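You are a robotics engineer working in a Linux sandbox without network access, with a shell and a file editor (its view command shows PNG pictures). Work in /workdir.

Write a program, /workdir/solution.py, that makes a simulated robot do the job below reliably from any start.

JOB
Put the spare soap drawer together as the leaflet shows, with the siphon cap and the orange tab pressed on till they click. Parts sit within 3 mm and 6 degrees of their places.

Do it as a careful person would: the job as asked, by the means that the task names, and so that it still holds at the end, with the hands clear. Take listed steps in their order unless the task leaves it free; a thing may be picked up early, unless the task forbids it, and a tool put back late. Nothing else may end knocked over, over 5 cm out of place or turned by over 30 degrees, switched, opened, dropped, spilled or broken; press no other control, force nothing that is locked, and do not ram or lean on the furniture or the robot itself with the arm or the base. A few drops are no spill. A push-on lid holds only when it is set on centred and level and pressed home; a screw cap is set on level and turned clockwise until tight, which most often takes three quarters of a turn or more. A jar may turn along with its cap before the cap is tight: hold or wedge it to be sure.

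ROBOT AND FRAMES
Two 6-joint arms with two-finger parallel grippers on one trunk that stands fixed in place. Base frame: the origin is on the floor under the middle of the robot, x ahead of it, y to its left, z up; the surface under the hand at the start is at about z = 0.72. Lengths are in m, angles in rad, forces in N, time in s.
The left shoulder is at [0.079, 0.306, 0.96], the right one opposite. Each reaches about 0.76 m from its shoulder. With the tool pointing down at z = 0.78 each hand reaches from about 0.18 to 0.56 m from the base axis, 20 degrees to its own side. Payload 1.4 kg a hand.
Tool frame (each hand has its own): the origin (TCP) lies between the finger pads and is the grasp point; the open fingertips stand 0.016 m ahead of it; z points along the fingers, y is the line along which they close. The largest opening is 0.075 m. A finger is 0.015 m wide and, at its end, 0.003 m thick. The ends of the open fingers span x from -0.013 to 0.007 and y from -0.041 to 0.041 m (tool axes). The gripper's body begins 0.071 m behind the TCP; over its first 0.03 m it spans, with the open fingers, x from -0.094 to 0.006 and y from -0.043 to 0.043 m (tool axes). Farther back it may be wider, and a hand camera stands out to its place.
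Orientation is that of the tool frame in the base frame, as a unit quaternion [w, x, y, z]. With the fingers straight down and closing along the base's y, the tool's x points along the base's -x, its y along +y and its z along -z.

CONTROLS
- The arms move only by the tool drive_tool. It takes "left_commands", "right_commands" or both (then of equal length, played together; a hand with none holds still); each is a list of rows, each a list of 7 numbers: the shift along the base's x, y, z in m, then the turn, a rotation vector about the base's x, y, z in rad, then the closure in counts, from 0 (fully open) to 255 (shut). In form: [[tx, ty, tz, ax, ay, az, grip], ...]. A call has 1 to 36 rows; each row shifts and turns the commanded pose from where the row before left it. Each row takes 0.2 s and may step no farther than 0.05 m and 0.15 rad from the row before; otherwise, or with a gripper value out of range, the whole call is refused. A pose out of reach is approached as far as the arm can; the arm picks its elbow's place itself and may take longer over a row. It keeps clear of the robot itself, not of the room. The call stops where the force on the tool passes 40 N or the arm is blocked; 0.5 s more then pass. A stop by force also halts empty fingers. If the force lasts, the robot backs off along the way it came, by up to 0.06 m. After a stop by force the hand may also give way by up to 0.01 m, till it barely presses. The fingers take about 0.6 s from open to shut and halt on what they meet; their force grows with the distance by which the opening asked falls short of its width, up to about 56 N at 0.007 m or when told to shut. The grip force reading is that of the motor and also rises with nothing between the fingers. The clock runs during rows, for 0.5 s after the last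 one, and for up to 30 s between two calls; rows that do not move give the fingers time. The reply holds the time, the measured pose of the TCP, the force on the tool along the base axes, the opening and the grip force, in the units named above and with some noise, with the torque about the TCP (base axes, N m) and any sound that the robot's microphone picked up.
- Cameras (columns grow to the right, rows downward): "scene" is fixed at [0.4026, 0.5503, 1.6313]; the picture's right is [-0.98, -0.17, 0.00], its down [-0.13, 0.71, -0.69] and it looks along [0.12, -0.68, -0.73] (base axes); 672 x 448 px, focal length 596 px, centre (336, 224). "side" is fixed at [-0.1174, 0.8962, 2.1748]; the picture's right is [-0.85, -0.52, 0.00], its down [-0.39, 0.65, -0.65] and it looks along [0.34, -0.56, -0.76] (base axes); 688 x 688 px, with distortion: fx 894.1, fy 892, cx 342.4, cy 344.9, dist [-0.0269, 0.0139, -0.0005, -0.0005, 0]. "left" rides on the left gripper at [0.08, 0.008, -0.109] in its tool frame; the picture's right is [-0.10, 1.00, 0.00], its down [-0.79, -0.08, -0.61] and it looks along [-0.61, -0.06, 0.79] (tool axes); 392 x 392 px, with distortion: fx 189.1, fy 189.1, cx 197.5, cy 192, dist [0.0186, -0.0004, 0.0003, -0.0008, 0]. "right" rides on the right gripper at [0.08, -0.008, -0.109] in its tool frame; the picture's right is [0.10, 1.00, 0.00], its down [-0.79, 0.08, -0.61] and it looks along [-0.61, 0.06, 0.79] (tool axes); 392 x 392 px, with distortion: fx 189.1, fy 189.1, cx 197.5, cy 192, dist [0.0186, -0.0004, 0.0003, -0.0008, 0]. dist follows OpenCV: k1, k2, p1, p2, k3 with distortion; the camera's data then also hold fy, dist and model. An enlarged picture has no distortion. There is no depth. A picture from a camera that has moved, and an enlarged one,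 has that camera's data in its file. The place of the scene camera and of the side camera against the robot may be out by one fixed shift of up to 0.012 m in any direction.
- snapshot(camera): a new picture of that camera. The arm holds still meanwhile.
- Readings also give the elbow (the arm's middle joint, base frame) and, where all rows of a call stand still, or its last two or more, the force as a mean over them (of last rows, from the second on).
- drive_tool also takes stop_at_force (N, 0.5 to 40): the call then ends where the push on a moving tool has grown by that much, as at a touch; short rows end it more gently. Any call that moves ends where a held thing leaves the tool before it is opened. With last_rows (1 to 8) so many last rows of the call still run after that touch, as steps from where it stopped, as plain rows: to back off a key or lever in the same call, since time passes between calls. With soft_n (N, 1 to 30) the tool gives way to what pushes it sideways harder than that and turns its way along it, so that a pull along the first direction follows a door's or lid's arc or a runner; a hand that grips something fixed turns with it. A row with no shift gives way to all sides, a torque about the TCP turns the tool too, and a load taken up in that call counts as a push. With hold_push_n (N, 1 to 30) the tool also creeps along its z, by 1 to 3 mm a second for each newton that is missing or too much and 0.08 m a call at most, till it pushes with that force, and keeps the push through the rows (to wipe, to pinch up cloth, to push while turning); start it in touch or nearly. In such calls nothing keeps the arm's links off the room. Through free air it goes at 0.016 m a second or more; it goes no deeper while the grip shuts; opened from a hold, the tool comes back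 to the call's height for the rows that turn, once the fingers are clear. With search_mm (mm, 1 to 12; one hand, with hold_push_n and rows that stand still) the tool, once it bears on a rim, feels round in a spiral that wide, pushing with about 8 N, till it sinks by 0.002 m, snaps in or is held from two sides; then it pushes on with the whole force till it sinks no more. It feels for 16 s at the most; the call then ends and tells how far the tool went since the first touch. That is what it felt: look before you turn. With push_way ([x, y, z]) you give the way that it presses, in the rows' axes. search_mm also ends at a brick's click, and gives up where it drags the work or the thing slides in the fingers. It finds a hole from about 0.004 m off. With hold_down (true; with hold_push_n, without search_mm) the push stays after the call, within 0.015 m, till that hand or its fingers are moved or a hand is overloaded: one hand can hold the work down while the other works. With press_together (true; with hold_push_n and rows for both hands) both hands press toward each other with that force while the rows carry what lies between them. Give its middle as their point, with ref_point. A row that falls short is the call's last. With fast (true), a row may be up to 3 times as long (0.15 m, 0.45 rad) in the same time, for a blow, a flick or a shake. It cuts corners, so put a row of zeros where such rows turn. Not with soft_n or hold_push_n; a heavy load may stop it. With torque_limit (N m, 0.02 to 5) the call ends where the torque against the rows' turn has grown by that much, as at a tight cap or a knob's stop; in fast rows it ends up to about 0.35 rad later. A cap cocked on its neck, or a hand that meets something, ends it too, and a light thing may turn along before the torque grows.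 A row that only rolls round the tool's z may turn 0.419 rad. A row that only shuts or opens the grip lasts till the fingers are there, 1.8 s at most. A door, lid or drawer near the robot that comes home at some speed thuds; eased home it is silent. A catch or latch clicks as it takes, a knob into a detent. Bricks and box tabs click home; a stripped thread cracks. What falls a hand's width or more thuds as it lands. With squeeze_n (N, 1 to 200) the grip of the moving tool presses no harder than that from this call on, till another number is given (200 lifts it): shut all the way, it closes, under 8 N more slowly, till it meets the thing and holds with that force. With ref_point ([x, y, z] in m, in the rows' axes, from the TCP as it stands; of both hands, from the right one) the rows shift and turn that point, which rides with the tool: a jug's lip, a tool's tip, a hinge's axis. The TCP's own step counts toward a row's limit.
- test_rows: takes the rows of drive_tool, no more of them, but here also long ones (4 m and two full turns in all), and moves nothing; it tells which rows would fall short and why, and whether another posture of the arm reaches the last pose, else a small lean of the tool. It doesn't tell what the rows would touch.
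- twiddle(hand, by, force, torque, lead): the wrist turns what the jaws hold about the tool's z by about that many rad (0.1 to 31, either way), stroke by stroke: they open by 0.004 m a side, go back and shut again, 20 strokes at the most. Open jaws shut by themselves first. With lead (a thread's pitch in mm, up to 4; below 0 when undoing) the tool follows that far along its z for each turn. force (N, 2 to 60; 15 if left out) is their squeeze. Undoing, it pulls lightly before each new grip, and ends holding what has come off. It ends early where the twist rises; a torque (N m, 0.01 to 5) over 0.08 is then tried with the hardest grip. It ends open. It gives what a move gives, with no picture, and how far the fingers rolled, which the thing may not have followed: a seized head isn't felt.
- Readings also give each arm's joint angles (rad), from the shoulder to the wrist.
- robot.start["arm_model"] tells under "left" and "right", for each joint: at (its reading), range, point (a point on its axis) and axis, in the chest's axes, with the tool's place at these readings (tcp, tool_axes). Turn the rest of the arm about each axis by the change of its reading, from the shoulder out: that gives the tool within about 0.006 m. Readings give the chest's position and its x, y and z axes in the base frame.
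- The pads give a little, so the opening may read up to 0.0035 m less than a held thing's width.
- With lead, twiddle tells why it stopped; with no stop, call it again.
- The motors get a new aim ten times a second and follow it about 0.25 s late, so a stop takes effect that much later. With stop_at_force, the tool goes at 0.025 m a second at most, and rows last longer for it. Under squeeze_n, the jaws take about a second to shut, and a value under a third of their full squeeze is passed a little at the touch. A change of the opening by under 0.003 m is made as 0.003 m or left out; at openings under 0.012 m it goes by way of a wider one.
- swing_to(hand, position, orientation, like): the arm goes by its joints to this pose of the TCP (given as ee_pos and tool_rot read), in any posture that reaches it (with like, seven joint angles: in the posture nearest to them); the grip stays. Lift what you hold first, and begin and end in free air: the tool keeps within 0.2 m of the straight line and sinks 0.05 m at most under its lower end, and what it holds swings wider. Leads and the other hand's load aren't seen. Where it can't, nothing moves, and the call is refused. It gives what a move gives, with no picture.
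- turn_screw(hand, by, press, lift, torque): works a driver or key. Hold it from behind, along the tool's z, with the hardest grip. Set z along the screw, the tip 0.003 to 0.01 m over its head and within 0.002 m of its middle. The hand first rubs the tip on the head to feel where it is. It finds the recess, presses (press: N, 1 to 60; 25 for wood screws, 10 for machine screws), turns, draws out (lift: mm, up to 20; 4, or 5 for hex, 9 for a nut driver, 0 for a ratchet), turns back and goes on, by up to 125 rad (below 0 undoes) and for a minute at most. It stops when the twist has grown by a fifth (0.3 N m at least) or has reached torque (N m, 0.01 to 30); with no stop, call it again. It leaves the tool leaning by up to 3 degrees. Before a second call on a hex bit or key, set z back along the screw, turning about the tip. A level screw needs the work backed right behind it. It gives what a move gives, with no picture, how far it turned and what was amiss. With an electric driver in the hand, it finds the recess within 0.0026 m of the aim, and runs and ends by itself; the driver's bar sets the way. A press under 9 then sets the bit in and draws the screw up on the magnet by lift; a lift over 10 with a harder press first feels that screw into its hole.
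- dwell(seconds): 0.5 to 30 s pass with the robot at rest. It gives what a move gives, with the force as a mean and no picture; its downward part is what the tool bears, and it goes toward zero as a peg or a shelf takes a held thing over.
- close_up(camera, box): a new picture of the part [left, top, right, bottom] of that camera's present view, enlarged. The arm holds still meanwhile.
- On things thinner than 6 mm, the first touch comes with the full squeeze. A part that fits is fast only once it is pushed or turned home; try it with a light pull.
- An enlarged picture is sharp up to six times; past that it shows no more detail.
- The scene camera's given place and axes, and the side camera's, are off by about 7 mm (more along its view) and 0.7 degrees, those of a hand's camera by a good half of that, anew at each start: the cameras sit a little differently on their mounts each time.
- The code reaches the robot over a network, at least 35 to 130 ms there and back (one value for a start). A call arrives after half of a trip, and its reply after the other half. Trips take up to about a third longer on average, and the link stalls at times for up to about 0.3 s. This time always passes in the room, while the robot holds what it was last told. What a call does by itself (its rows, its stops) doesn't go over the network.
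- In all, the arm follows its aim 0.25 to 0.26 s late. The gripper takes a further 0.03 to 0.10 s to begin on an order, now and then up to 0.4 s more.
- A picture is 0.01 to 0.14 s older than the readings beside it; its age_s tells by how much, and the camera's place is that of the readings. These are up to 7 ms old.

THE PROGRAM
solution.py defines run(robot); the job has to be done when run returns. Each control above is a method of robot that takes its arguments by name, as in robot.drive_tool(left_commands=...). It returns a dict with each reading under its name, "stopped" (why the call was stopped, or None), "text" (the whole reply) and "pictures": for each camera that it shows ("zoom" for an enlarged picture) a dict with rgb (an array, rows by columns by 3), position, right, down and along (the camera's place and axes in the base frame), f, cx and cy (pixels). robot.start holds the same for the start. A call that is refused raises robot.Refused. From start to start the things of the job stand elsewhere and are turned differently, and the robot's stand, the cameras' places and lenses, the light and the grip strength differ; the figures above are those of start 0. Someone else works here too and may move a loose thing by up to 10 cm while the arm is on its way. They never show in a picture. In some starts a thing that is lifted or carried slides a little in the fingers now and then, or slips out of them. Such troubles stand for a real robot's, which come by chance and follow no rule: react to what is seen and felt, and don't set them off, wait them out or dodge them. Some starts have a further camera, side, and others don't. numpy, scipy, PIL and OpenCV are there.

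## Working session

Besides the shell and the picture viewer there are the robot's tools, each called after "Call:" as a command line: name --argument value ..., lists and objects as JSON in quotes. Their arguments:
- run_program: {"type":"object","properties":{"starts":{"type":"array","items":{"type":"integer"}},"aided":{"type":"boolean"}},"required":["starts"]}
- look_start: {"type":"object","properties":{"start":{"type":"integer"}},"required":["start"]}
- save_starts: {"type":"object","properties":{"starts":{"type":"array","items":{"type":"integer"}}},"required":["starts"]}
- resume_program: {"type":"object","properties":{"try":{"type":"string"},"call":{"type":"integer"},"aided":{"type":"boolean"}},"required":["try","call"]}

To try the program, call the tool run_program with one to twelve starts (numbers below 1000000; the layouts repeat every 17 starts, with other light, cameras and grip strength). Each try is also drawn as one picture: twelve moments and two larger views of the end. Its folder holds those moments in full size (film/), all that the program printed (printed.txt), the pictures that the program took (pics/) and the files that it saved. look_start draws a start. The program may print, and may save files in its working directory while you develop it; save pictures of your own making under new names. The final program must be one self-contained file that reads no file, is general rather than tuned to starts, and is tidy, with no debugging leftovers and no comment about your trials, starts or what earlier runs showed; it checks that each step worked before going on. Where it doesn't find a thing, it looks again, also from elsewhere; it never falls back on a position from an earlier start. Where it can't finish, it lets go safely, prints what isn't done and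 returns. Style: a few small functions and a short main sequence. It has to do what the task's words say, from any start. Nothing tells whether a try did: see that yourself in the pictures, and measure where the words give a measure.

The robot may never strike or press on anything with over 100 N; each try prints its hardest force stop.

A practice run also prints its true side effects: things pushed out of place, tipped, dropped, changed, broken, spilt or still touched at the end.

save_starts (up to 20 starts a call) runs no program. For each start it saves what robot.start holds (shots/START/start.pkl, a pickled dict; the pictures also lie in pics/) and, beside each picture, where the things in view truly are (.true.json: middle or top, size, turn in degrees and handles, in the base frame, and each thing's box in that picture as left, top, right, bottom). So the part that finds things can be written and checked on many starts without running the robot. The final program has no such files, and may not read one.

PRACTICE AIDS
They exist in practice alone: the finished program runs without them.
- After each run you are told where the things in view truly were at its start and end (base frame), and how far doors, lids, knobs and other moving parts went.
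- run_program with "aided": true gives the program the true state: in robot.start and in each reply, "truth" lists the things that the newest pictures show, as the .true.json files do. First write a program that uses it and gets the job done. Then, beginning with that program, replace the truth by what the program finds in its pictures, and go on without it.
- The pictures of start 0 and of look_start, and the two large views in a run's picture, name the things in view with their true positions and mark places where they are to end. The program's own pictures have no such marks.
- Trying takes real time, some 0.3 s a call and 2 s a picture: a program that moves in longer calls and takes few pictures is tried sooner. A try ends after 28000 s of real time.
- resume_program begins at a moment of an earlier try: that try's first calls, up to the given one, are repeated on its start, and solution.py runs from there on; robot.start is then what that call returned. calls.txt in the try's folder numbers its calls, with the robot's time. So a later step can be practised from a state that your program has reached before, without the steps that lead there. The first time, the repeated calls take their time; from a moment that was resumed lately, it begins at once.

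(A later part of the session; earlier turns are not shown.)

View /workdir/m1.png

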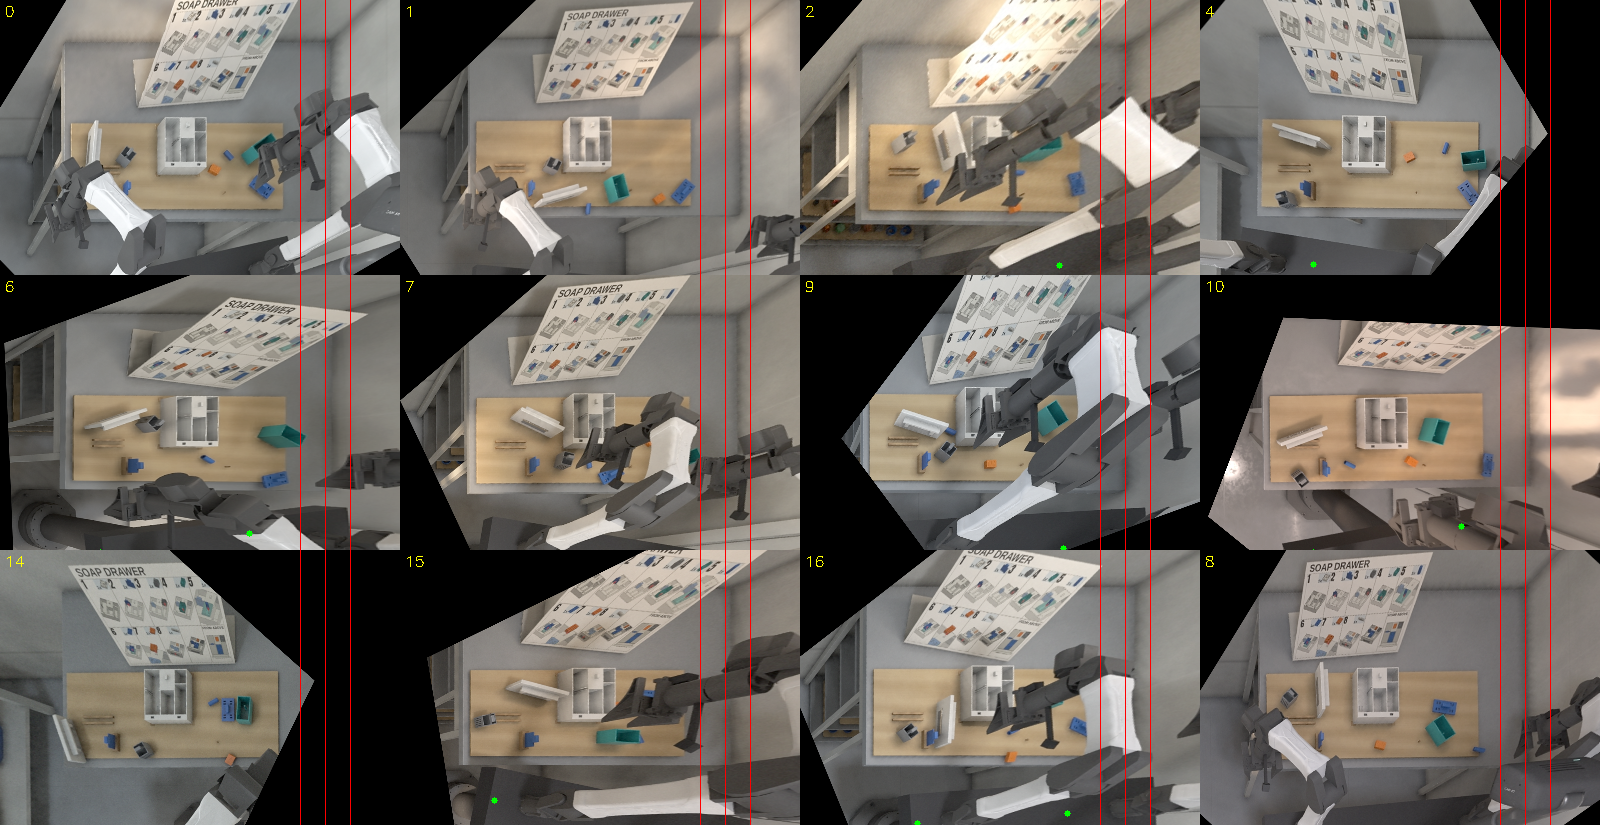

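```bash
cd /workdir && cat build.sh && wc -l src/*.py dev/*.py && cat src/1_geometry.py src/2_shapes.py
```

```text
#!/bin/bash
cd /workdir; python3 - "$@" <<'P'
import glob,sys
fs=sorted(glob.glob('src/*.py'))+sys.argv[1:]
open('solution.py','w').write('\n\n'.join(open(f).read() for f in fs))
P
   68 src/1_geometry.py
  157 src/2_shapes.py
  182 src/3_vision.py
   61 src/4_parts.py
  247 src/5_arm.py
  206 src/6_world.py
   67 src/7_plan.py
   24 dev/arm1.py
   12 dev/arm2.py
   28 dev/arm3.py
   23 dev/arm4.py
   15 dev/arm5.py
   50 dev/base.py
  147 dev/cad.py
   11 dev/calib0.py
   54 dev/debug.py
   20 dev/exp1.py
    7 dev/exp10.py
   19 dev/exp2.py
   25 dev/exp3.py
   29 dev/exp4.py
   31 dev/exp5.py
   32 dev/exp6.py
   24 dev/exp7.py
   21 dev/exp8.py
   27 dev/exp9.py
   18 dev/fit_body.py
   35 dev/fit_finger.py
   16 dev/fit_parts.py
   30 dev/lib.py
   21 dev/shapes0.py
   13 dev/show.py
   17 dev/ut.py
   28 dev/zl.py
 1765 total
"""Puts the spare soap drawer together: gate, sieve, cup, siphon cap, grid, tab, front panel.

Lengths are in mm and poses are 4x4 matrices. The world frame is that of the drawer body
as first seen: origin under its middle, x to its right, y towards its back, z up.
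"""
from collections import namedtuple
from functools import lru_cache

import cv2
import numpy as np
from numpy.lib.stride_tricks import sliding_window_view
from numpy.linalg import inv, norm
from scipy.optimize import least_squares
from scipy.spatial.transform import Rotation

X, Y, Z = AXES = np.eye(3)
DEG = np.pi / 180
BOARD_TOP = 729.0


class Trouble(Exception):
    """A step did not work out."""


# ---------------------------------------------------------------- poses

def shift(x=0.0, y=0.0, z=0.0):
    place = np.stack(np.broadcast_arrays(x, y, z), -1)
    pose = np.tile(np.eye(4), place.shape[:-1] + (1, 1))
    pose[..., :3, 3] = place
    return pose


def turn(axis, angle):
    pose = np.tile(np.eye(4), np.shape(angle) + (1, 1))
    vectors = np.reshape(angle, (-1, 1)) * axis
    pose[..., :3, :3] = Rotation.from_rotvec(vectors).as_matrix().reshape(np.shape(angle) + (3, 3))
    return pose


def moved(pose, points):
    """Points given in a frame, seen from outside it; a stack of poses gives a stack of results."""
    result = np.atleast_2d(points) @ np.swapaxes(pose[..., :3, :3], -1, -2) + pose[..., None, :3, 3]
    return result if np.ndim(points) > 1 else result[..., 0, :]


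def nudged(pose, twist):
    """The pose shifted by twist[:3] and turned about its own origin by twist[3:]."""
    result = shift(*(pose[:3, 3] + twist[:3]))
    result[:3, :3] = Rotation.from_rotvec(twist[3:]).as_matrix() @ pose[:3, :3]
    return result


def gap(start, end):
    """The twist that nudges start onto end."""
    rotation = Rotation.from_matrix(end[..., :3, :3] @ np.swapaxes(start[..., :3, :3], -1, -2))
    return np.concatenate([end[..., :3, 3] - start[..., :3, 3], rotation.as_rotvec()], -1)


def frame(place, right, down, along):
    u, _, v = np.linalg.svd(np.transpose([right, down, along]))
    pose = shift(*place)
    pose[:3, :3] = u @ v
    return pose


def unit(vectors):
    return vectors / (norm(vectors, axis=-1, keepdims=True) + 1e-12)
# ---------------------------------------------------------------- shapes

Solid = namedtuple("Solid", "edges planes corners")
SAMPLE_STEP = 2.0


def edge(start, end, face_a, face_b, radius=0.0):
    """Samples of an edge, each: point, direction, normals of its two faces, rounding radius."""
    count = max(1, int(norm(end - start) / SAMPLE_STEP + 0.37))
    points = start + np.outer((np.arange(count) + 0.5) / count, end - start)
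    return np.c_[points, np.tile(np.r_[unit(end - start), face_a, face_b, radius], (count, 1))]


def frustum(low, high, radius=0.0, ends=(True, True)):
    """The solid between two level rectangles, each given as (z, x0, x1, y0, y1)."""
    inset = radius * np.array([[1, 1, -1, 1, -1], [-1, 1, -1, 1, -1]])
    lo, hi = (np.array([[r[i], r[j], r[0]] for i, j in ((2, 4), (1, 4), (1, 3), (2, 3))])
              for r in np.array([low, high], float) + inset)
    sides = unit(np.cross(np.roll(lo, -1, 0) - lo, hi - lo))
    edges = [edge(lo[i], hi[i], sides[i], sides[i - 1], radius) for i in range(4)]
    for ring, face, wanted in zip((lo, hi), (-Z, Z), ends):
        edges += [edge(ring[i], ring[(i + 1) % 4], sides[i], face, radius) for i in range(4) if wanted]
    normals, corners = np.vstack([sides, sides, Z, -Z]), np.vstack([lo, hi])
    planes = np.c_[normals, (corners @ normals.T).max(0) + 0.7 * radius]
    return Solid(np.vstack(edges), planes, corners + radius * np.sign(corners - corners.mean(0)))


def box(x0, x1, y0, y1, z0, z1, radius=0.0):
    return frustum((z0, x0, x1, y0, y1), (z1, x0, x1, y0, y1), radius)


def block(width, depth, z0, z1, radius=0.0, x=0.0, y=0.0):
    return box(x - width / 2, x + width / 2, y - depth / 2, y + depth / 2, z0, z1, radius)


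def wedge(width, depth, z0, z1, flare, x=0.0, y=0.0, ends=(True, True)):
    """A block whose lower end is smaller by flare = (in x, in y) on each side."""
    top = np.array([z1, x - width / 2, x + width / 2, y - depth / 2, y + depth / 2])
    return frustum(top + [z0 - z1, flare[0], -flare[0], flare[1], -flare[1]], top, ends=ends)


def tub(width, depth, z0, z1, wall):
    x, y = (width - wall) / 2, (depth - wall) / 2
    return ([block(wall, depth, z0, z1, x=side * x) for side in (-1, 1)]
            + [block(width - 2 * wall, wall, z0, z1, y=side * y) for side in (-1, 1)])


def rod(radius, z0, z1, x=0.0, y=0.0, rounding=0.0, bore=0.0):
    """An upright cylinder, with a rounded top and a bore from below if asked."""
    angles = np.arange(24) * np.pi / 12
    out, one = np.c_[np.cos(angles), np.sin(angles), 0 * angles], np.ones((24, 1))
    foot, head = np.array([x, y, z0], float), np.array([x, y, z1 - rounding], float)
    edges = [edge(foot, head, a, b, radius) for a in (X, -X) for b in (Y, -Y)]
    rings = [(foot, radius, -Z, 1, 0), (head, radius - rounding, Z, 1, rounding)]
    for centre, size, face, side, soft in rings + [(foot, bore, -Z, -1, 0)] * (bore > 0):
        edges.append(np.c_[centre + size * out, np.cross(Z, out), one * face, side * out, one * soft])
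    normals = np.vstack([out[::3], Z, -Z])
    limits = np.r_[out[::3] @ foot + 0.9 * radius, z1 - 0.3 * rounding, -z0]
    corners = np.vstack([foot + radius * out[::3], head + rounding * Z + radius * out[::3]])
    return Solid(np.vstack(edges), np.c_[normals, limits], corners)


class Shape:
    """A union of convex solids that knows which of its edges show from where."""

    def __init__(self, solids):
        self.solids = solids
        self.planes = np.array([solid.planes for solid in solids])
        self.corners = np.vstack([solid.corners for solid in solids])
        self.middle = (self.corners.min(0) + self.corners.max(0)) / 2
        self.size = norm(np.ptp(self.corners, axis=0))
        edges = np.vstack([solid.edges[~self.buried(solid.edges, k)] for k, solid in enumerate(solids)])
        self.points, self.ways, self.face_a, self.face_b, self.radii = np.split(edges, [3, 6, 9, 12], 1)

    def buried(self, edges, owner):
        """Which edge samples vanish in a joint with another solid."""
        others = np.delete(self.planes, owner, 0)
        a, b = edges[:, 6:9], edges[:, 9:12]
        surface = edges[:, :3] + 0.75 * edges[:, 12:] * (a + b)
        probes = np.array([surface + 0.05 * way for way in (a - b, b - a, a + b)])
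        return (np.einsum("pnk,sfk->pnsf", probes, others[..., :3]) < others[..., 3]).all(3).any((0, 2))

    def hides(self, points, eye):
        at_points = np.tensordot(points, self.planes[..., :3], (1, 2)) - self.planes[..., 3]
        fall = at_points - (self.planes[..., :3] @ eye - self.planes[..., 3]) + 1e-9
        crossing = at_points / fall
        enter, leave = np.where(fall > 0, crossing, 0).max(2), np.where(fall < 0, crossing, 1).min(2)
        return (enter.clip(0) < leave.clip(None, 1)).any(1)

    def outline(self, eye, stride=1):
        """Visible edge points, their directions, and points on the surface just inside them."""
        points, ways, a, b, radii = (v[::stride] for v in (self.points, self.ways, self.face_a,
                                                           self.face_b, self.radii))
        sight, sine = unit(eye - points), radii / norm(eye - points, axis=1, keepdims=True)
        out = unit(np.cross(ways, sight))
        out *= np.where((out * (a + b)).sum(1, keepdims=True) < 0, -1, 1)
        facing_a, facing_b = (a * sight).sum(1), (b * sight).sum(1)
        points = points + radii * (out * np.sqrt(1 - sine.clip(0, 1) ** 2) + sine * sight)
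        shown = np.where(radii[:, 0] > 0, facing_a * facing_b < 0, np.maximum(facing_a, facing_b) > 0.03)
        shown[shown] = ~self.hides((points + 0.2 * (a + b))[shown], eye)
        return points[shown], ways[shown], (points - 2.5 * out)[shown]


def body_solids():
    walls = [(-80, -77, -75, 95), (77, 80, -75, 95), (-77, 77, 92, 95), (-22, -18.5, -75, 92),
             (31.5, 35, -75, 92), (-18.5, 31.5, 16, 92), (35, 77, 38, 41), (-80, 80, -95, -89.3),
             (-80, 80, -80.7, -75), (-80, -56.3, -89.3, -80.7), (-43.7, 43.7, -89.3, -80.7),
             (56.3, 80, -89.3, -80.7)]
    ribs = [block(4, 3, 3, 48, x=x, y=y) for x in (-75, -24) for y in (16.15, 23.85)]
    stub = wedge(8, 14, 50, 58, (-1.25, -1.25), 6.5, 62)
    return [box(*wall, 0.7, 50) for wall in walls] + ribs + [stub, box(-77, 77, -75, 92, 0.7, 3)]


def gate_solids():
    return [block(53.8, 4, 0, 48), block(26, 12, 47, 61, 2)]


def sieve_solids():
    return tub(40.8, 49.8, 2.4, 44, 2.3) + [wedge(40.8, 49.8, 0, 2.4, (2.4, 2.4)),
                                            block(36.2, 6, 2.4, 50), block(24, 12, 50, 63, 2)]


def cup_solids():
    return tub(48.8, 89.8, 1.8, 56, 2.8) + [wedge(48.8, 89.8, 0, 1.8, (1.8, 1.8)),
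                                            rod(4, 6, 36, y=16, rounding=1.5), rod(7.6, 1.8, 6, y=16)]


def cap_solids():
    return [rod(8, 0, 41, rounding=2, bore=4.3)]


def grid_solids():
    bars = [block(width, 90, 5.4, 9, x=x) for width, x in ((7, -21), (15, 0), (7, 21))]
    spans = ((-45, -34.5), (-29.5, -24.5), (-19.5, 19.5), (24.5, 29.5), (34.5, 45))
    webs = [box(x - 5, x + 5, y0, y1, 5.4, 9) for x in (-12.5, 12.5) for y0, y1 in spans]
    return bars + webs + [block(12, 32, 7, 22, 2)]


def tab_solids():
    return [block(28, 38, 0, 9), block(28, 38, 7, 14, 1.5)]


def panel_solids():
    pegs = [block(12, 8, 31, 49, x=x, y=10) for x in (-50, 50)]
    return [box(-90, 90, -14, 0, 0, 68, 3), box(-70, 70, 0, 20, 49, 53)] + pegs


FINGER = np.array([(-55, -95, 6.6, 3.4, 25.1), (-40, -54.8, 6.1, 2.7, 19.5),
                   (-11.7, -28.7, 6.3, 0.7, 7.3), (15.2, -6, 5.6, 0, 3)])


@lru_cache(64)
def fingers(opening):
    """Both fingers in the tool frame. FINGER lists cross sections: z, x0, x1, inner y, outer y."""
    one = FINGER + [0, 0, 0, opening / 2, opening / 2]
    other = one[:, [0, 1, 2, 4, 3]] * [1, 1, 1, -1, -1]
    return Shape([frustum(f[k], f[k + 1], ends=(False, k == 2)) for f in (one, other) for k in range(3)])
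```

```bash
cd /workdir && cat src/3_vision.py src/4_parts.py
```

```text
# ---------------------------------------------------------------- pictures

class View:
    """A picture, its camera's pose in the world, and the (shape, pose) pairs that may hide things."""

    def __init__(self, picture, pose, screens=(), scale=1.0):
        self.picture, self.pose, self.screens = picture, pose, list(screens)
        rgb = cv2.resize(picture["rgb"].astype(np.float32), None, fx=scale, fy=scale,
                         interpolation=cv2.INTER_AREA)
        self.image = cv2.GaussianBlur(rgb + 12, (0, 0), 0.7)
        self.size = np.array(self.image.shape[1::-1])
        self.focal = scale * np.array([picture["f"], picture.get("fy", picture["f"])])
        self.centre = scale * np.array([picture["cx"], picture["cy"]])
        self.lens = picture.get("dist", np.zeros(5))
        self.maps = {}

    def project(self, points):
        local = moved(inv(self.pose), np.atleast_2d(points))
        x, y = (local[:, :2] / local[:, 2:].clip(1)).clip(-2, 2).T
        k1, k2, p1, p2, k3 = self.lens
        r2 = x * x + y * y
        radial = 1 + r2 * (k1 + r2 * (k2 + r2 * k3))
        return self.centre + self.focal * np.c_[x * radial + 2 * p1 * x * y + p2 * (r2 + 2 * x * x),
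                                                y * radial + 2 * p2 * x * y + p1 * (r2 + 2 * y * y)]

    def shows(self, points, margin=4):
        pixels = self.project(points)
        return ((pixels > margin) & (pixels < self.size - margin)).all(1)

    def zoom_at(self, point):
        """Pixels per mm at a point."""
        return self.focal[0] / max(20.0, moved(inv(self.pose), point)[2])

    def clear(self, points, shape):
        """Which points are in the picture and not hidden by any other shape."""
        free = self.shows(points)
        for screen, pose in self.screens:
            if screen is not shape:
                back = inv(pose)
                free[free] = ~screen.hides(moved(back, points[free]), moved(back, self.pose[:3, 3]))
        return free

    def edges_near(self, pixels, normals, sigma):
        """Offset along each normal to the likeliest edge, and that edge's contrast."""
        steps = np.arange(-int(2.5 * sigma) - 2, int(2.5 * sigma) + 2.01, 0.5)
        line = pixels[:, None] + steps[:, None] * normals[:, None] - 0.5
        along = normals[:, None, ::-1] * [-1, 1]
        profile = np.mean([cv2.remap(self.image, (line + k * along).astype(np.float32), None,
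                                     cv2.INTER_LINEAR, borderMode=cv2.BORDER_REPLICATE)
                           for k in range(-2, 3)], 0)
        rise = profile[:, 2:] - profile[:, :-2]
        slope = np.sqrt(rise.mean(2) ** 2 + 9 * rise.var(2))
        before, here, after = slope[:, :-2], slope[:, 1:-1], slope[:, 2:]
        contrast = here / profile[:, 2:-2].mean(2) * ((here > before) & (here >= after))
        best = (np.sqrt(contrast) * np.exp(-0.5 * (steps[2:-2] / sigma) ** 2)).argmax(1)
        pick = np.arange(len(pixels)), best
        fine = (before - after)[pick] / ((before - 2 * here + after)[pick] - 1e-9)
        return steps[2:-2][best] + 0.25 * fine.clip(-1, 1), contrast[pick]

    def edge_maps(self):
        """Edge strength for eight directions."""
        if "edges" not in self.maps:
            log = cv2.GaussianBlur(np.log(self.image), (0, 0), 0.6)
            dx, dy = cv2.Sobel(log, -1, 1, 0) / 8, cv2.Sobel(log, -1, 0, 1) / 8
            slopes = np.array([norm(dx * np.cos(a) + dy * np.sin(a), axis=2)
                               for a in np.arange(8) * np.pi / 8], np.float32)
            pure = (slopes - 1.5 * np.roll(slopes, 4, 0)).clip(0)
            self.maps["edges"] = np.array([cv2.GaussianBlur(m / (m + 0.04), (0, 0), 1.0) for m in pure])
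        return self.maps["edges"]


def reported_pose(picture):
    return frame(1000 * np.array(picture["position"]), picture["right"], picture["down"], picture["along"])


def seen_edges(view, shape, pose):
    """The shape's edge points that the view should show, and their normals in the picture."""
    points, ways, _ = shape.outline(moved(inv(pose), view.pose[:3, 3]))
    spots = moved(pose, points)
    run = view.project(moved(pose, points + ways)) - view.project(spots)
    keep = view.clear(spots, shape) & (norm(run, axis=1) > 0.25 * view.zoom_at(moved(pose, shape.middle)))
    return points[keep], unit(run[keep, ::-1] * [1, -1])


Fit = namedtuple("Fit", "pose score count")


def fit(shape, pose, views, reach=3.0, spread=(20, 20, 20, 0.1, 0.1, 0.3)):
    """Pulls the shape's edges onto those in the pictures, from up to about twice `reach` mm off."""
    start, stiffness = pose, np.diag(1 / np.array(spread, float) ** 2)
    score = count = 0
    for sigma in np.r_[np.geomspace(reach, 0.3, 3 + int(2 * np.log2(reach / 0.3))), 0.3]:
        matches = [match(view, shape, pose, sigma) for view in views]
        matches = [m for m in matches if m]
        if not matches:
            return Fit(pose, 0.0, 0)
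        for _ in range(3):
            miss, slopes, trust = map(np.concatenate, zip(*(m(pose) for m in matches)))
            weight = 0.3 * trust / (1 + 4 * miss ** 2)
            pose = nudged(pose, -np.linalg.solve(slopes.T @ (weight[:, None] * slopes) + stiffness,
                                                 slopes.T @ (weight * miss) + stiffness @ gap(start, pose)))
        score, count = np.mean(trust * (abs(miss) < 1)), len(miss)
    return Fit(pose, score, count)


def match(view, shape, pose, sigma):
    """Pairs edge points with picture edges; gives a function of the pose: misses, slopes, trust."""
    points, normals = seen_edges(view, shape, pose)
    if len(points) < 8:
        return None
    sigma = max(1.0, sigma * view.zoom_at(moved(pose, shape.middle)))
    pixels = view.project(moved(pose, points))
    offsets, contrast = view.edges_near(pixels, normals, sigma)

    def misses(trial):
        spots = moved(trial, points)
        at = [((view.project(spots + step) - pixels) * normals).sum(1) for step in (0, *AXES * 0.01)]
        push = (np.transpose(at[1:]) - at[0][:, None]) / 0.01
        slopes = np.c_[push, np.cross(spots - trial[:3, 3], push)]
        return (at[0] - offsets) / sigma, slopes / sigma, contrast / (contrast + 0.02)
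    return misses


def slide(view, shape, pose, radius, colour=None):
    """Slides the outline over the picture; gives the best score and the pose, kept at its height."""
    points, ways, inner = shape.outline(moved(inv(pose), view.pose[:3, 3]), len(shape.points) // 300 + 1)
    middle = moved(pose, shape.middle)
    reach = int(radius * view.zoom_at(middle)) + 1
    pixels = view.project(moved(pose, points))
    run = view.project(moved(pose, points + ways)) - pixels
    bins = np.round(np.arctan2(run[:, 0], -run[:, 1]) * 8 / np.pi).astype(int) % 8
    scores = windows(view, "edges", bins, pixels, reach)
    if colour:
        scores = scores * windows(view, colour, 0, view.project(moved(pose, inner[::3])), reach)
    row, column = np.unravel_index(scores.argmax(), scores.shape)
    target = view.project(middle)[0] + [column - reach, row - reach]
    place = middle
    for _ in range(3):
        here, east, north = view.project([place, place + X, place + Y])
        place = place + np.r_[np.linalg.lstsq(np.c_[east - here, north - here], target - here)[0], 0]
    return scores.max(), shift(*(place - middle)) @ pose


def windows(view, kind, layers, pixels, reach):
    """The mean of a map's square neighbourhoods round the given pixels."""
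    if (kind, reach) not in view.maps:
        maps = view.edge_maps() if kind == "edges" else colour_map(view, kind)[None]
        rim = (2 * reach + 1,) * 2
        view.maps[kind, reach] = sliding_window_view(np.pad(maps, ((0, 0), rim, rim)), rim, (1, 2))
    x, y = (pixels + reach + 1).clip(0, view.size + 2 * reach + 1).astype(int).T
    return view.maps[kind, reach][layers, y, x].mean(0)


def evidence(found):
    return found.count * (found.score - 0.45)


def spun(shape, pose, angle):
    """The pose turned about the upright through the shape's middle."""
    centre = shift(*moved(pose, shape.middle))
    return centre @ turn(Z, angle) @ inv(centre) @ pose


def search(shape, guesses, views, radius, spread, colour=None):
    """Slides each guess over the first view, fits the most promising to all views and gives the best."""
    first = views[0]
    scale = min(1.0, 0.9 / first.zoom_at(moved(guesses[0], shape.middle)))
    coarse = View(first.picture, first.pose, first.screens, scale)
    trials = sorted((slide(coarse, shape, guess, radius, colour) for guess in guesses), key=lambda t: -t[0])
    return max((fit(shape, pose, views, 2.5, spread) for _, pose in trials[:3]), key=evidence)


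TINTS = {"blue": (-0.33, 0.43, 0.36), "teal": (-0.52, -0.04, 0.36),
         "orange": (0.55, -0.64, 0.36), "plain": (0.01, -0.02, 0.22)}


def colour_map(view, colour):
    """How well each pixel fits a colour, given as log(red/green), log(blue/green), tolerance."""
    red, green, blue = np.log(view.image).transpose(2, 0, 1)
    u, v, tolerance = TINTS[colour]
    distance = np.hypot((red - green).clip(-0.6, 0.6) - u, (blue - green).clip(-0.7, 0.55) - v)
    return np.exp(-(distance / tolerance) ** 4)
# ---------------------------------------------------------------- the parts

TOOL_DOWN = frame((0, 0, 0), -Y, -X, -Z)
PAD_SPOT = 9.0
PAD = np.array([(x, 0, z) for x in (-4.5, -1.5, 1.5, 4.5) for z in np.arange(-7.5, 14, 3)])
Grasps = namedtuple("Grasps", "poses widths costs")


def grasps_on(faces, centre, weight):
    """Tool poses in a part's frame. A face is (closing axis, width, middle, span across, span up)."""
    rows = []
    for axis, width, middle, across, up in faces:
        side = np.linspace(*across, 1 + 2 * int(np.ptp(across) / 14 + 0.6))
        side = side.clip(across[0] + 4, across[1] - 4) if len(side) > 1 else [np.mean(across)]
        a, z, tilt, flip = (g.ravel() for g in np.meshgrid(
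            side, np.arange(up[1], max(up[0], up[1] - 13), -2), np.arange(-180, 180, 3) * DEG, (0, np.pi)))
        spot = shift(middle, a, z) if axis is X else shift(a, middle, z)
        heading = turn(Z, flip + (0 if axis is X else np.pi / 2))
        poses = spot @ heading @ turn(X, tilt) @ TOOL_DOWN @ shift(z=-PAD_SPOT)
        pad = moved(poses, PAD)
        a, z = pad[..., 1 if axis is X else 0], pad[..., 2]
        touching = (a > across[0]) & (a < across[1]) & (z > up[0]) & (z < up[1])
        area = touching.sum(1).clip(0.1)
        lever = abs((a * touching).sum(1) / area - centre[1 if axis is X else 0])
        costs = 12 / area + weight * lever / 30
        rows.append([v[area >= 4] for v in (poses, np.full(len(area), width), costs)])
    return Grasps(*map(np.concatenate, zip(*rows)))


class Part:
    """A part: its looks, grips and place. It enters `rise` above its place and may fall the last `fall`."""

    def __init__(self, name, solids, colour, faces, place, rise, fall, turns=2, weight=0.5,
                 rests=(np.eye(4),), base=None, clicks=False):
        self.name, self.shape, self.colour = name, Shape(solids), colour
        self.place, self.rise, self.fall, self.rests = shift(*place), rise, fall, rests
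        self.symmetries = turn(Z, np.arange(turns) * 2 * np.pi / turns)
        self.base, self.clicks = base, clicks
        self.grasps = grasps_on(faces, self.shape.middle, weight)


BODY = Shape(body_solids())
FIXTURES = Shape([block(24, 70, 0, 16, x=-220, y=-170), block(120, 8, 0, 9, x=-290, y=-68),
                  block(120, 8, 0, 9, x=-290, y=-92), rod(3, 0, 12, 180, -170)])
GATE = Part("gate", gate_solids(), "blue", [(X, 26, 0, (-5, 5), (48, 60)), (Y, 12, 0, (-12, 12), (48, 60))],
            place=(-49.5, 20, 3), rise=47, fall=27)
SIEVE = Part("sieve", sieve_solids(), "plain",
             [(X, 24, 0, (-5, 5), (51, 62)), (Y, 12, 0, (-11, 11), (51, 62))],
             place=(56, 66.5, 3), rise=47, fall=30)
CUP = Part("cup", cup_solids(), "teal", [(X, 48.8, 0, (-44, 44), (36, 56))],
           place=(6.5, -29.5, 3), rise=47, fall=27, turns=1)
CAP = Part("cap", cap_solids(), "blue", [(X, 16, 0, (-3, 3), (22, 39))],
           place=(0, 16, 6), rise=30, fall=18, turns=24, rests=(shift(0, 20.5, 8) @ turn(X, 90 * DEG),),
           base=CUP, clicks=True)
GRID = Part("grid", grid_solids(), "blue", [(X, 12, 0, (-15, 15), (9, 21)), (Y, 32, 0, (-5, 5), (9, 21))],
            place=(0, 0, 50.6), rise=5.4, fall=0, base=CUP)
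TAB = Part("tab", tab_solids(), "orange", [(X, 28, 0, (-19, 19), (0, 13)), (Y, 38, 0, (-14, 14), (0, 13))],
           place=(6.5, 62, 50), rise=8, fall=3, clicks=True)
PANEL = Part("panel", panel_solids(), "plain", [(Y, 14, -7, (-63, 63), (53, 66))],
             place=(0, -95, 1), rise=19, fall=6, turns=1, weight=1.5)
PARTS = [GATE, SIEVE, CUP, CAP, GRID, TAB, PANEL]
```

```bash
cd /workdir && cat src/5_arm.py
```

```text
# ---------------------------------------------------------------- arms

LOW = np.array([-2.5, -1.5, 0.42, -1.535, -1.535, -2.059])
HIGH = np.array([2.5, 2.0, 3.0, 1.535, 1.535, 2.059])
UPPER_ARM, FOREARM, ELBOW_KINK = 264.0, np.hypot(245, 60), np.arctan2(60, 245)
WRIST_TO_TOOL = shift(-44, 0, -166.3) @ np.diag([-1.0, 1, -1, 1])

UPPER_LINK, FORE_LINK = Shape([block(64, 76, -90, 300)]), Shape([box(-25, 285, -40, 40, 15, 95)])
HAND = Shape([box(-95, 7, -44, 44, -101, -55), block(66, 66, -250, -101, x=-44)])


def link_poses(joints):
    """Upper arm, forearm, wrist and tool in the frame of the shoulder's upright axis."""
    q = np.moveaxis(joints, -1, 0)
    upper = turn(Z, q[0]) @ shift(20) @ turn(Y, q[1])
    fore = upper @ shift(z=UPPER_ARM) @ turn(Y, q[2] - np.pi / 2)
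    wrist = fore @ shift(245, 0, 60) @ turn(Y, q[3] - np.pi / 2)
    return upper, fore, wrist, wrist @ shift(z=-74) @ turn(X, q[4]) @ turn(Z, q[5]) @ WRIST_TO_TOOL


def forward(joints):
    return link_poses(joints)[3]


def inverse(poses):
    """Joint angles for tool poses in the shoulder frame; out of reach, the arm comes out straight."""
    wrist = poses @ inv(WRIST_TO_TOOL)
    x, y, z = np.moveaxis(wrist[..., :3, 3], -1, 0)
    swing = np.arctan2(y, x)
    cos, sin = np.cos(swing)[..., None], np.sin(swing)[..., None]
    ahead = cos * wrist[..., 0, :] + sin * wrist[..., 1, :]
    left = cos * wrist[..., 1, :] - sin * wrist[..., 0, :]
    pitch = np.arctan2(ahead[..., 2], wrist[..., 2, 2])
    out, up = np.hypot(x, y) - 20 + 74 * np.sin(pitch), z + 74 * np.cos(pitch)
    bend = np.arccos(((out ** 2 + up ** 2 - UPPER_ARM ** 2 - FOREARM ** 2)
                      / (2 * UPPER_ARM * FOREARM)).clip(-1, 1))
    lean = np.arctan2(out, up) - np.arctan2(FOREARM * np.sin(bend), UPPER_ARM + FOREARM * np.cos(bend))
    elbow = bend + ELBOW_KINK
    return np.stack([swing, lean, elbow, (pitch - lean - elbow) % (2 * np.pi) - np.pi,
                     np.arcsin((-left[..., 2]).clip(-1, 1)), np.arctan2(left[..., 0], left[..., 1])], -1)


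def jacobian(joints):
    return gap(forward(joints), forward(joints + 1e-4 * np.eye(6))).T / 1e-4


def strain(joints):
    """A cost that grows towards the joints' limits and is infinite just before them."""
    room = np.minimum(joints - LOW, HIGH - joints)
    return np.where(room.min(-1) > 0.06, ((0.45 - room).clip(0) ** 2).sum(-1) * 8, np.inf)


def camera_mount(side):
    return frame((80, 8 * side, -110), (-0.0967 * side, 0.9953, 0), (-0.7867, -0.0764 * side, -0.6126),
                 (-0.6097, -0.0598 * side, 0.7904))


@lru_cache(64)
def hand_hull(opening, side):
    """Points on the outside of the hand in the tool frame; all but the fingers have a margin."""
    points = []
    for z in (15.2, 9, 2, -5, -12, -21, -30, -40, -48, -55, -68):
        x0, x1, inner, outer = (np.interp(z, FINGER[:, 0], column) for column in FINGER.T[1:])
        points += [(x, way * (opening / 2 + y), z) for x in np.linspace(x0, x1, 2 + int((x1 - x0) / 16))
                   for y in (inner + 1, outer) for way in (-1, 1)]
    points += [(x, y, z) for x in (-99, -45, 11) for y in np.linspace(-47, 47, 9) for z in (-65, -84)]
    points += [(-44 + 34 * np.cos(a), 34 * np.sin(a), z) for a in np.arange(8) * np.pi / 4 for z in (-120, -190)]
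    points += [(x + 5, 0.1 * side * x + y, -107) for x in range(0, 80, 10) for y in (-6, 6)]
    cube = np.array([(x, y, z) for x in (-13, 0, 13) for y in (-13, 13) for z in (-25, -12, 1)])
    return np.vstack([points, moved(camera_mount(side), cube)])


def eased(start, end, pace=0.1):
    """Steps from start to end that begin and finish gently and are at most `pace` long."""
    count = int(1.5 * np.abs(end - start).max() / pace) + 2
    return start + np.multiply.outer((1 - np.cos(np.arange(1, count + 1) * np.pi / count)) / 2, end - start)


SHOULDER = np.eye(6)[1]
PARKED = np.array([0.0, -0.5, 2.15, 1.25, 0.0, 0.0])
STIFFNESS = 1000 * np.array([80, 80, 80, 10, 10, 10])
DEAD_BAND = DEG * np.array([0.3, 1.3, 0.7, 0.8, 0.7, 0.6])
SAG_GAIN, BAND_GAIN = np.array([[0, 0.35, 0.35, 0.35, 0.2, 0.2], [0.4, 0.1, 0.1, 0.1, 0.25, 0.25]])
PLANAR = np.array([0, 1, 1, 1, 0, 0], bool)
RUN_UP = DEG * np.array([0.8, 2.0, 1.2, -1.5, 1.5, 1.5])
SCATTER = DEG * np.array([0.04, 0, 0, 0, 0.1, 0.1])
SIDEWAYS_SETS = np.array([(a, 0, 0, 0, b, c) for a, b, c in np.ndindex(2, 2, 2)], bool)
MODEL_SPREAD = np.r_[15, 15, 8, 0.01, 0.01, 0.03, [0.04] * 6, 3, 3, 3]


class Arm:
    """One arm: its calibrated kinematics and a servo that makes up for the joints' friction."""

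    def __init__(self, robot, name):
        self.robot, self.name, self.side = robot, name, 1 if name == "left" else -1
        self.shoulder = shift(60, 300 * self.side, 960)
        self.mount = camera_mount(self.side)
        self.band, self.sag = DEAD_BAND, np.zeros(6)
        self.closure, self.sightings = 0, []
        self.part = self.held = None
        self.read(robot.start)
        self.aim = self.joints
        self.stand_at(np.eye(4))

    def stand_at(self, origin):
        self.base = self.nominal_base = origin @ self.shoulder
        self.offsets, self.flange = np.zeros(6), np.eye(4)

    def tool(self, joints=None):
        return self.base @ forward((self.joints if joints is None else joints) + self.offsets) @ self.flange

    def camera(self):
        return self.tool() @ self.mount

    def links(self):
        upper, fore = self.base @ np.array(link_poses(self.joints + self.offsets)[:2])
        return [(UPPER_LINK, upper), (FORE_LINK, fore), (HAND, self.tool()),
                (fingers(round(self.opening)), self.tool())]

    def hull(self):
        """Points on the outside of the hand and of what it holds, in the tool frame."""
        load = [moved(self.held, self.part.shape.points[::4])] if self.part else []
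        return np.vstack([hand_hull(round(self.opening), self.side)] + load)

    def solve(self, poses):
        return inverse(inv(self.base) @ poses @ inv(self.flange)) - self.offsets

    def strain(self, poses):
        joints = self.solve(poses)
        return np.maximum(strain(joints), strain(joints + self.offsets))

    def slopes(self, joints, held=np.eye(4)):
        """How a frame that rides with the tool moves with each joint."""
        return gap(self.tool(joints) @ held, self.tool(joints + 1e-4 * np.eye(6)) @ held).T / 1e-4

    def learn(self, tool):
        """Refits the kinematics to all poses in which the tool was seen, exactly for this last one."""
        self.sightings.append((self.joints, tool))
        joints, tools = map(np.array, zip(*self.sightings))
        alike = np.exp(-(norm(joints[:, None] - joints, axis=2) / 0.15) ** 2).sum(1, keepdims=True)

        def misses(model):
            model = model * MODEL_SPREAD
            self.base, self.offsets = nudged(self.nominal_base, model[:6]), model[6:12]
            self.flange = shift(*model[12:])
            errors = gap(self.tool(joints), tools) / np.repeat([1.5, 0.005], 3) / np.sqrt(alike)
            return np.r_[errors.ravel(), model / MODEL_SPREAD]
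        misses(least_squares(misses, np.zeros(15), loss="soft_l1", f_scale=2).x)
        self.flange = self.flange @ inv(self.tool()) @ tool

    def read(self, reply):
        angles = np.delete(reply[self.name + "_joint angles"], 2) - [0, 0, 0, 0, np.pi / 2, 0]
        rounded = angles * [-self.side, 1, 1, 1, self.side, self.side]
        miss = 1000 * np.array(reply[self.name + "_ee_pos"]) - (self.shoulder @ forward(rounded))[:3, 3]
        self.joints = rounded + np.linalg.pinv(jacobian(rounded)[:3], 0.1) @ miss
        self.opening = 1000 * reply[self.name + "_grip_width"]

    def play(self, aims, **options):
        """Leads the motors' aim through these joint angles; gives what the robot tells."""
        poses, rows, told = forward(np.vstack([self.aim, aims])), [], ""
        for step in gap(poses[:-1], poses[1:]):
            count = int(max(norm(step[:3]) / 49, norm(step[3:]) / 0.149)) + 1
            rows += [(step * np.repeat([0.001, 1], 3) / count).tolist() + [self.closure]] * count
        for first in range(0, len(rows), 36):
            reply = self.robot.drive_tool(**{self.name + "_commands": rows[first:first + 36]}, **options)
            self.read(reply)
            told += reply["text"]
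            if reply["stopped"]:
                self.aim = self.joints
                raise Trouble(f"the {self.name} arm was stopped: {reply['stopped']}")
        self.aim = aims[-1]
        return told

    def follow(self, *stretches):
        """Moves through free air, leading each joint by its dead band, and relaxes at the end."""
        path = np.vstack([self.joints, *stretches])
        moving = np.ptp(path, axis=0) > 0.05 * DEG
        ways = np.sign(np.diff(path, axis=0))
        for k in range(1, len(ways)):
            ways[k] = np.where(ways[k] == 0, ways[k - 1], ways[k])
        aims = path[1:] + ways * self.band
        self.play(np.where(moving, self.sag + [*aims, aims[-1], aims[-1], path[-1]], self.aim))
        short = (path[-1] - self.joints).clip(-1.5 * DEG, 1.5 * DEG) * moving
        self.sag = (self.sag + SAG_GAIN * short).clip(-3 * DEG, 3 * DEG)
        self.band = (self.band + BAND_GAIN * short * ways[-1]).clip(0.4 * DEAD_BAND, 2 * DEAD_BAND)

    def go(self, joints, pace=0.1):
        self.follow(eased(self.joints, joints, pace))

    def glide(self, pose, pace=8.0):
        """Moves the tool along a straight line, as far as the joints allow."""
        start = self.tool()
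        twists = eased(np.zeros(6), gap(start, pose) * np.repeat([1, 200], 3), pace) / np.repeat([1, 200], 3)
        path = self.solve(np.array([nudged(start, twist) for twist in twists]))
        self.follow(path.clip(LOW + 0.02, HIGH - 0.02))

    def grip(self, opening, force=200):
        self.closure = int(round(255 * (1 - min(opening, 75) / 75)))
        self.play([self.aim] * 4, squeeze_n=force)

    def raised(self, joints, height):
        """The joints with the shoulder alone leant back till the tool is so much higher."""
        return joints + SHOULDER * height / self.slopes(joints)[2, 1]

    def run_in(self, target, chosen):
        """Brings the chosen joints to the target, always from the same side and at the same pace."""
        end, run = np.where(chosen, target, self.joints), RUN_UP * chosen
        self.follow(eased(self.joints, end - run), eased(end - run, end, 0.012))

    def steer(self, target, slopes, tolerance):
        """Trims the joints that act sideways till they would put the held frame right."""
        for _ in range(10):
            miss = slopes @ ((target - self.joints) * ~PLANAR)
            steps = np.array([np.linalg.pinv(slopes * chosen) @ miss for chosen in SIDEWAYS_SETS])
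            left = norm(miss - steps @ slopes.T, axis=1)
            best = np.argmin(left ** 2 + SIDEWAYS_SETS @ (SCATTER * norm(slopes, axis=0)) ** 2)
            if left[0] < tolerance or best == 0:
                break
            self.run_in(self.joints + steps[best], SIDEWAYS_SETS[best])

    def drop_miss(self, target, slopes):
        """How far off the held frame would land if the shoulder alone brought it down."""
        miss = slopes @ (target - self.joints)
        return norm(miss - slopes[:, 1] * miss[2] / slopes[2, 1])

    def line_up(self, target, slopes, height, tolerance):
        """Comes down to `height` above the target until the shoulder alone would land well on it."""
        for attempt in range(10):
            allowed = tolerance * (1 + attempt / 6)
            if norm(slopes @ ((target - self.joints) * ~PLANAR)) > 0.8 * allowed:
                self.sink_to(self.tool(target)[2, 3] + height + 15, 8)
                self.steer(target, slopes, 0.6 * allowed)
            self.run_in(self.raised(target, height), PLANAR)
            if self.drop_miss(target, slopes) < allowed:
                break

    def sink_to(self, height, tolerance):
        """Brings the tool to a height by the shoulder alone."""
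        for _ in range(4):
            short = height - self.tool()[2, 3]
            if abs(short) > tolerance:
                self.go(self.raised(self.joints, short), 0.01)

    def bearing(self, joints, force, held):
        """The aim at which the arm, standing at these joints, presses `held` down with this force."""
        torques = -force * self.slopes(joints, held)[2]
        return joints + torques / STIFFNESS + self.band * np.tanh(torques / STIFFNESS / self.band)
```

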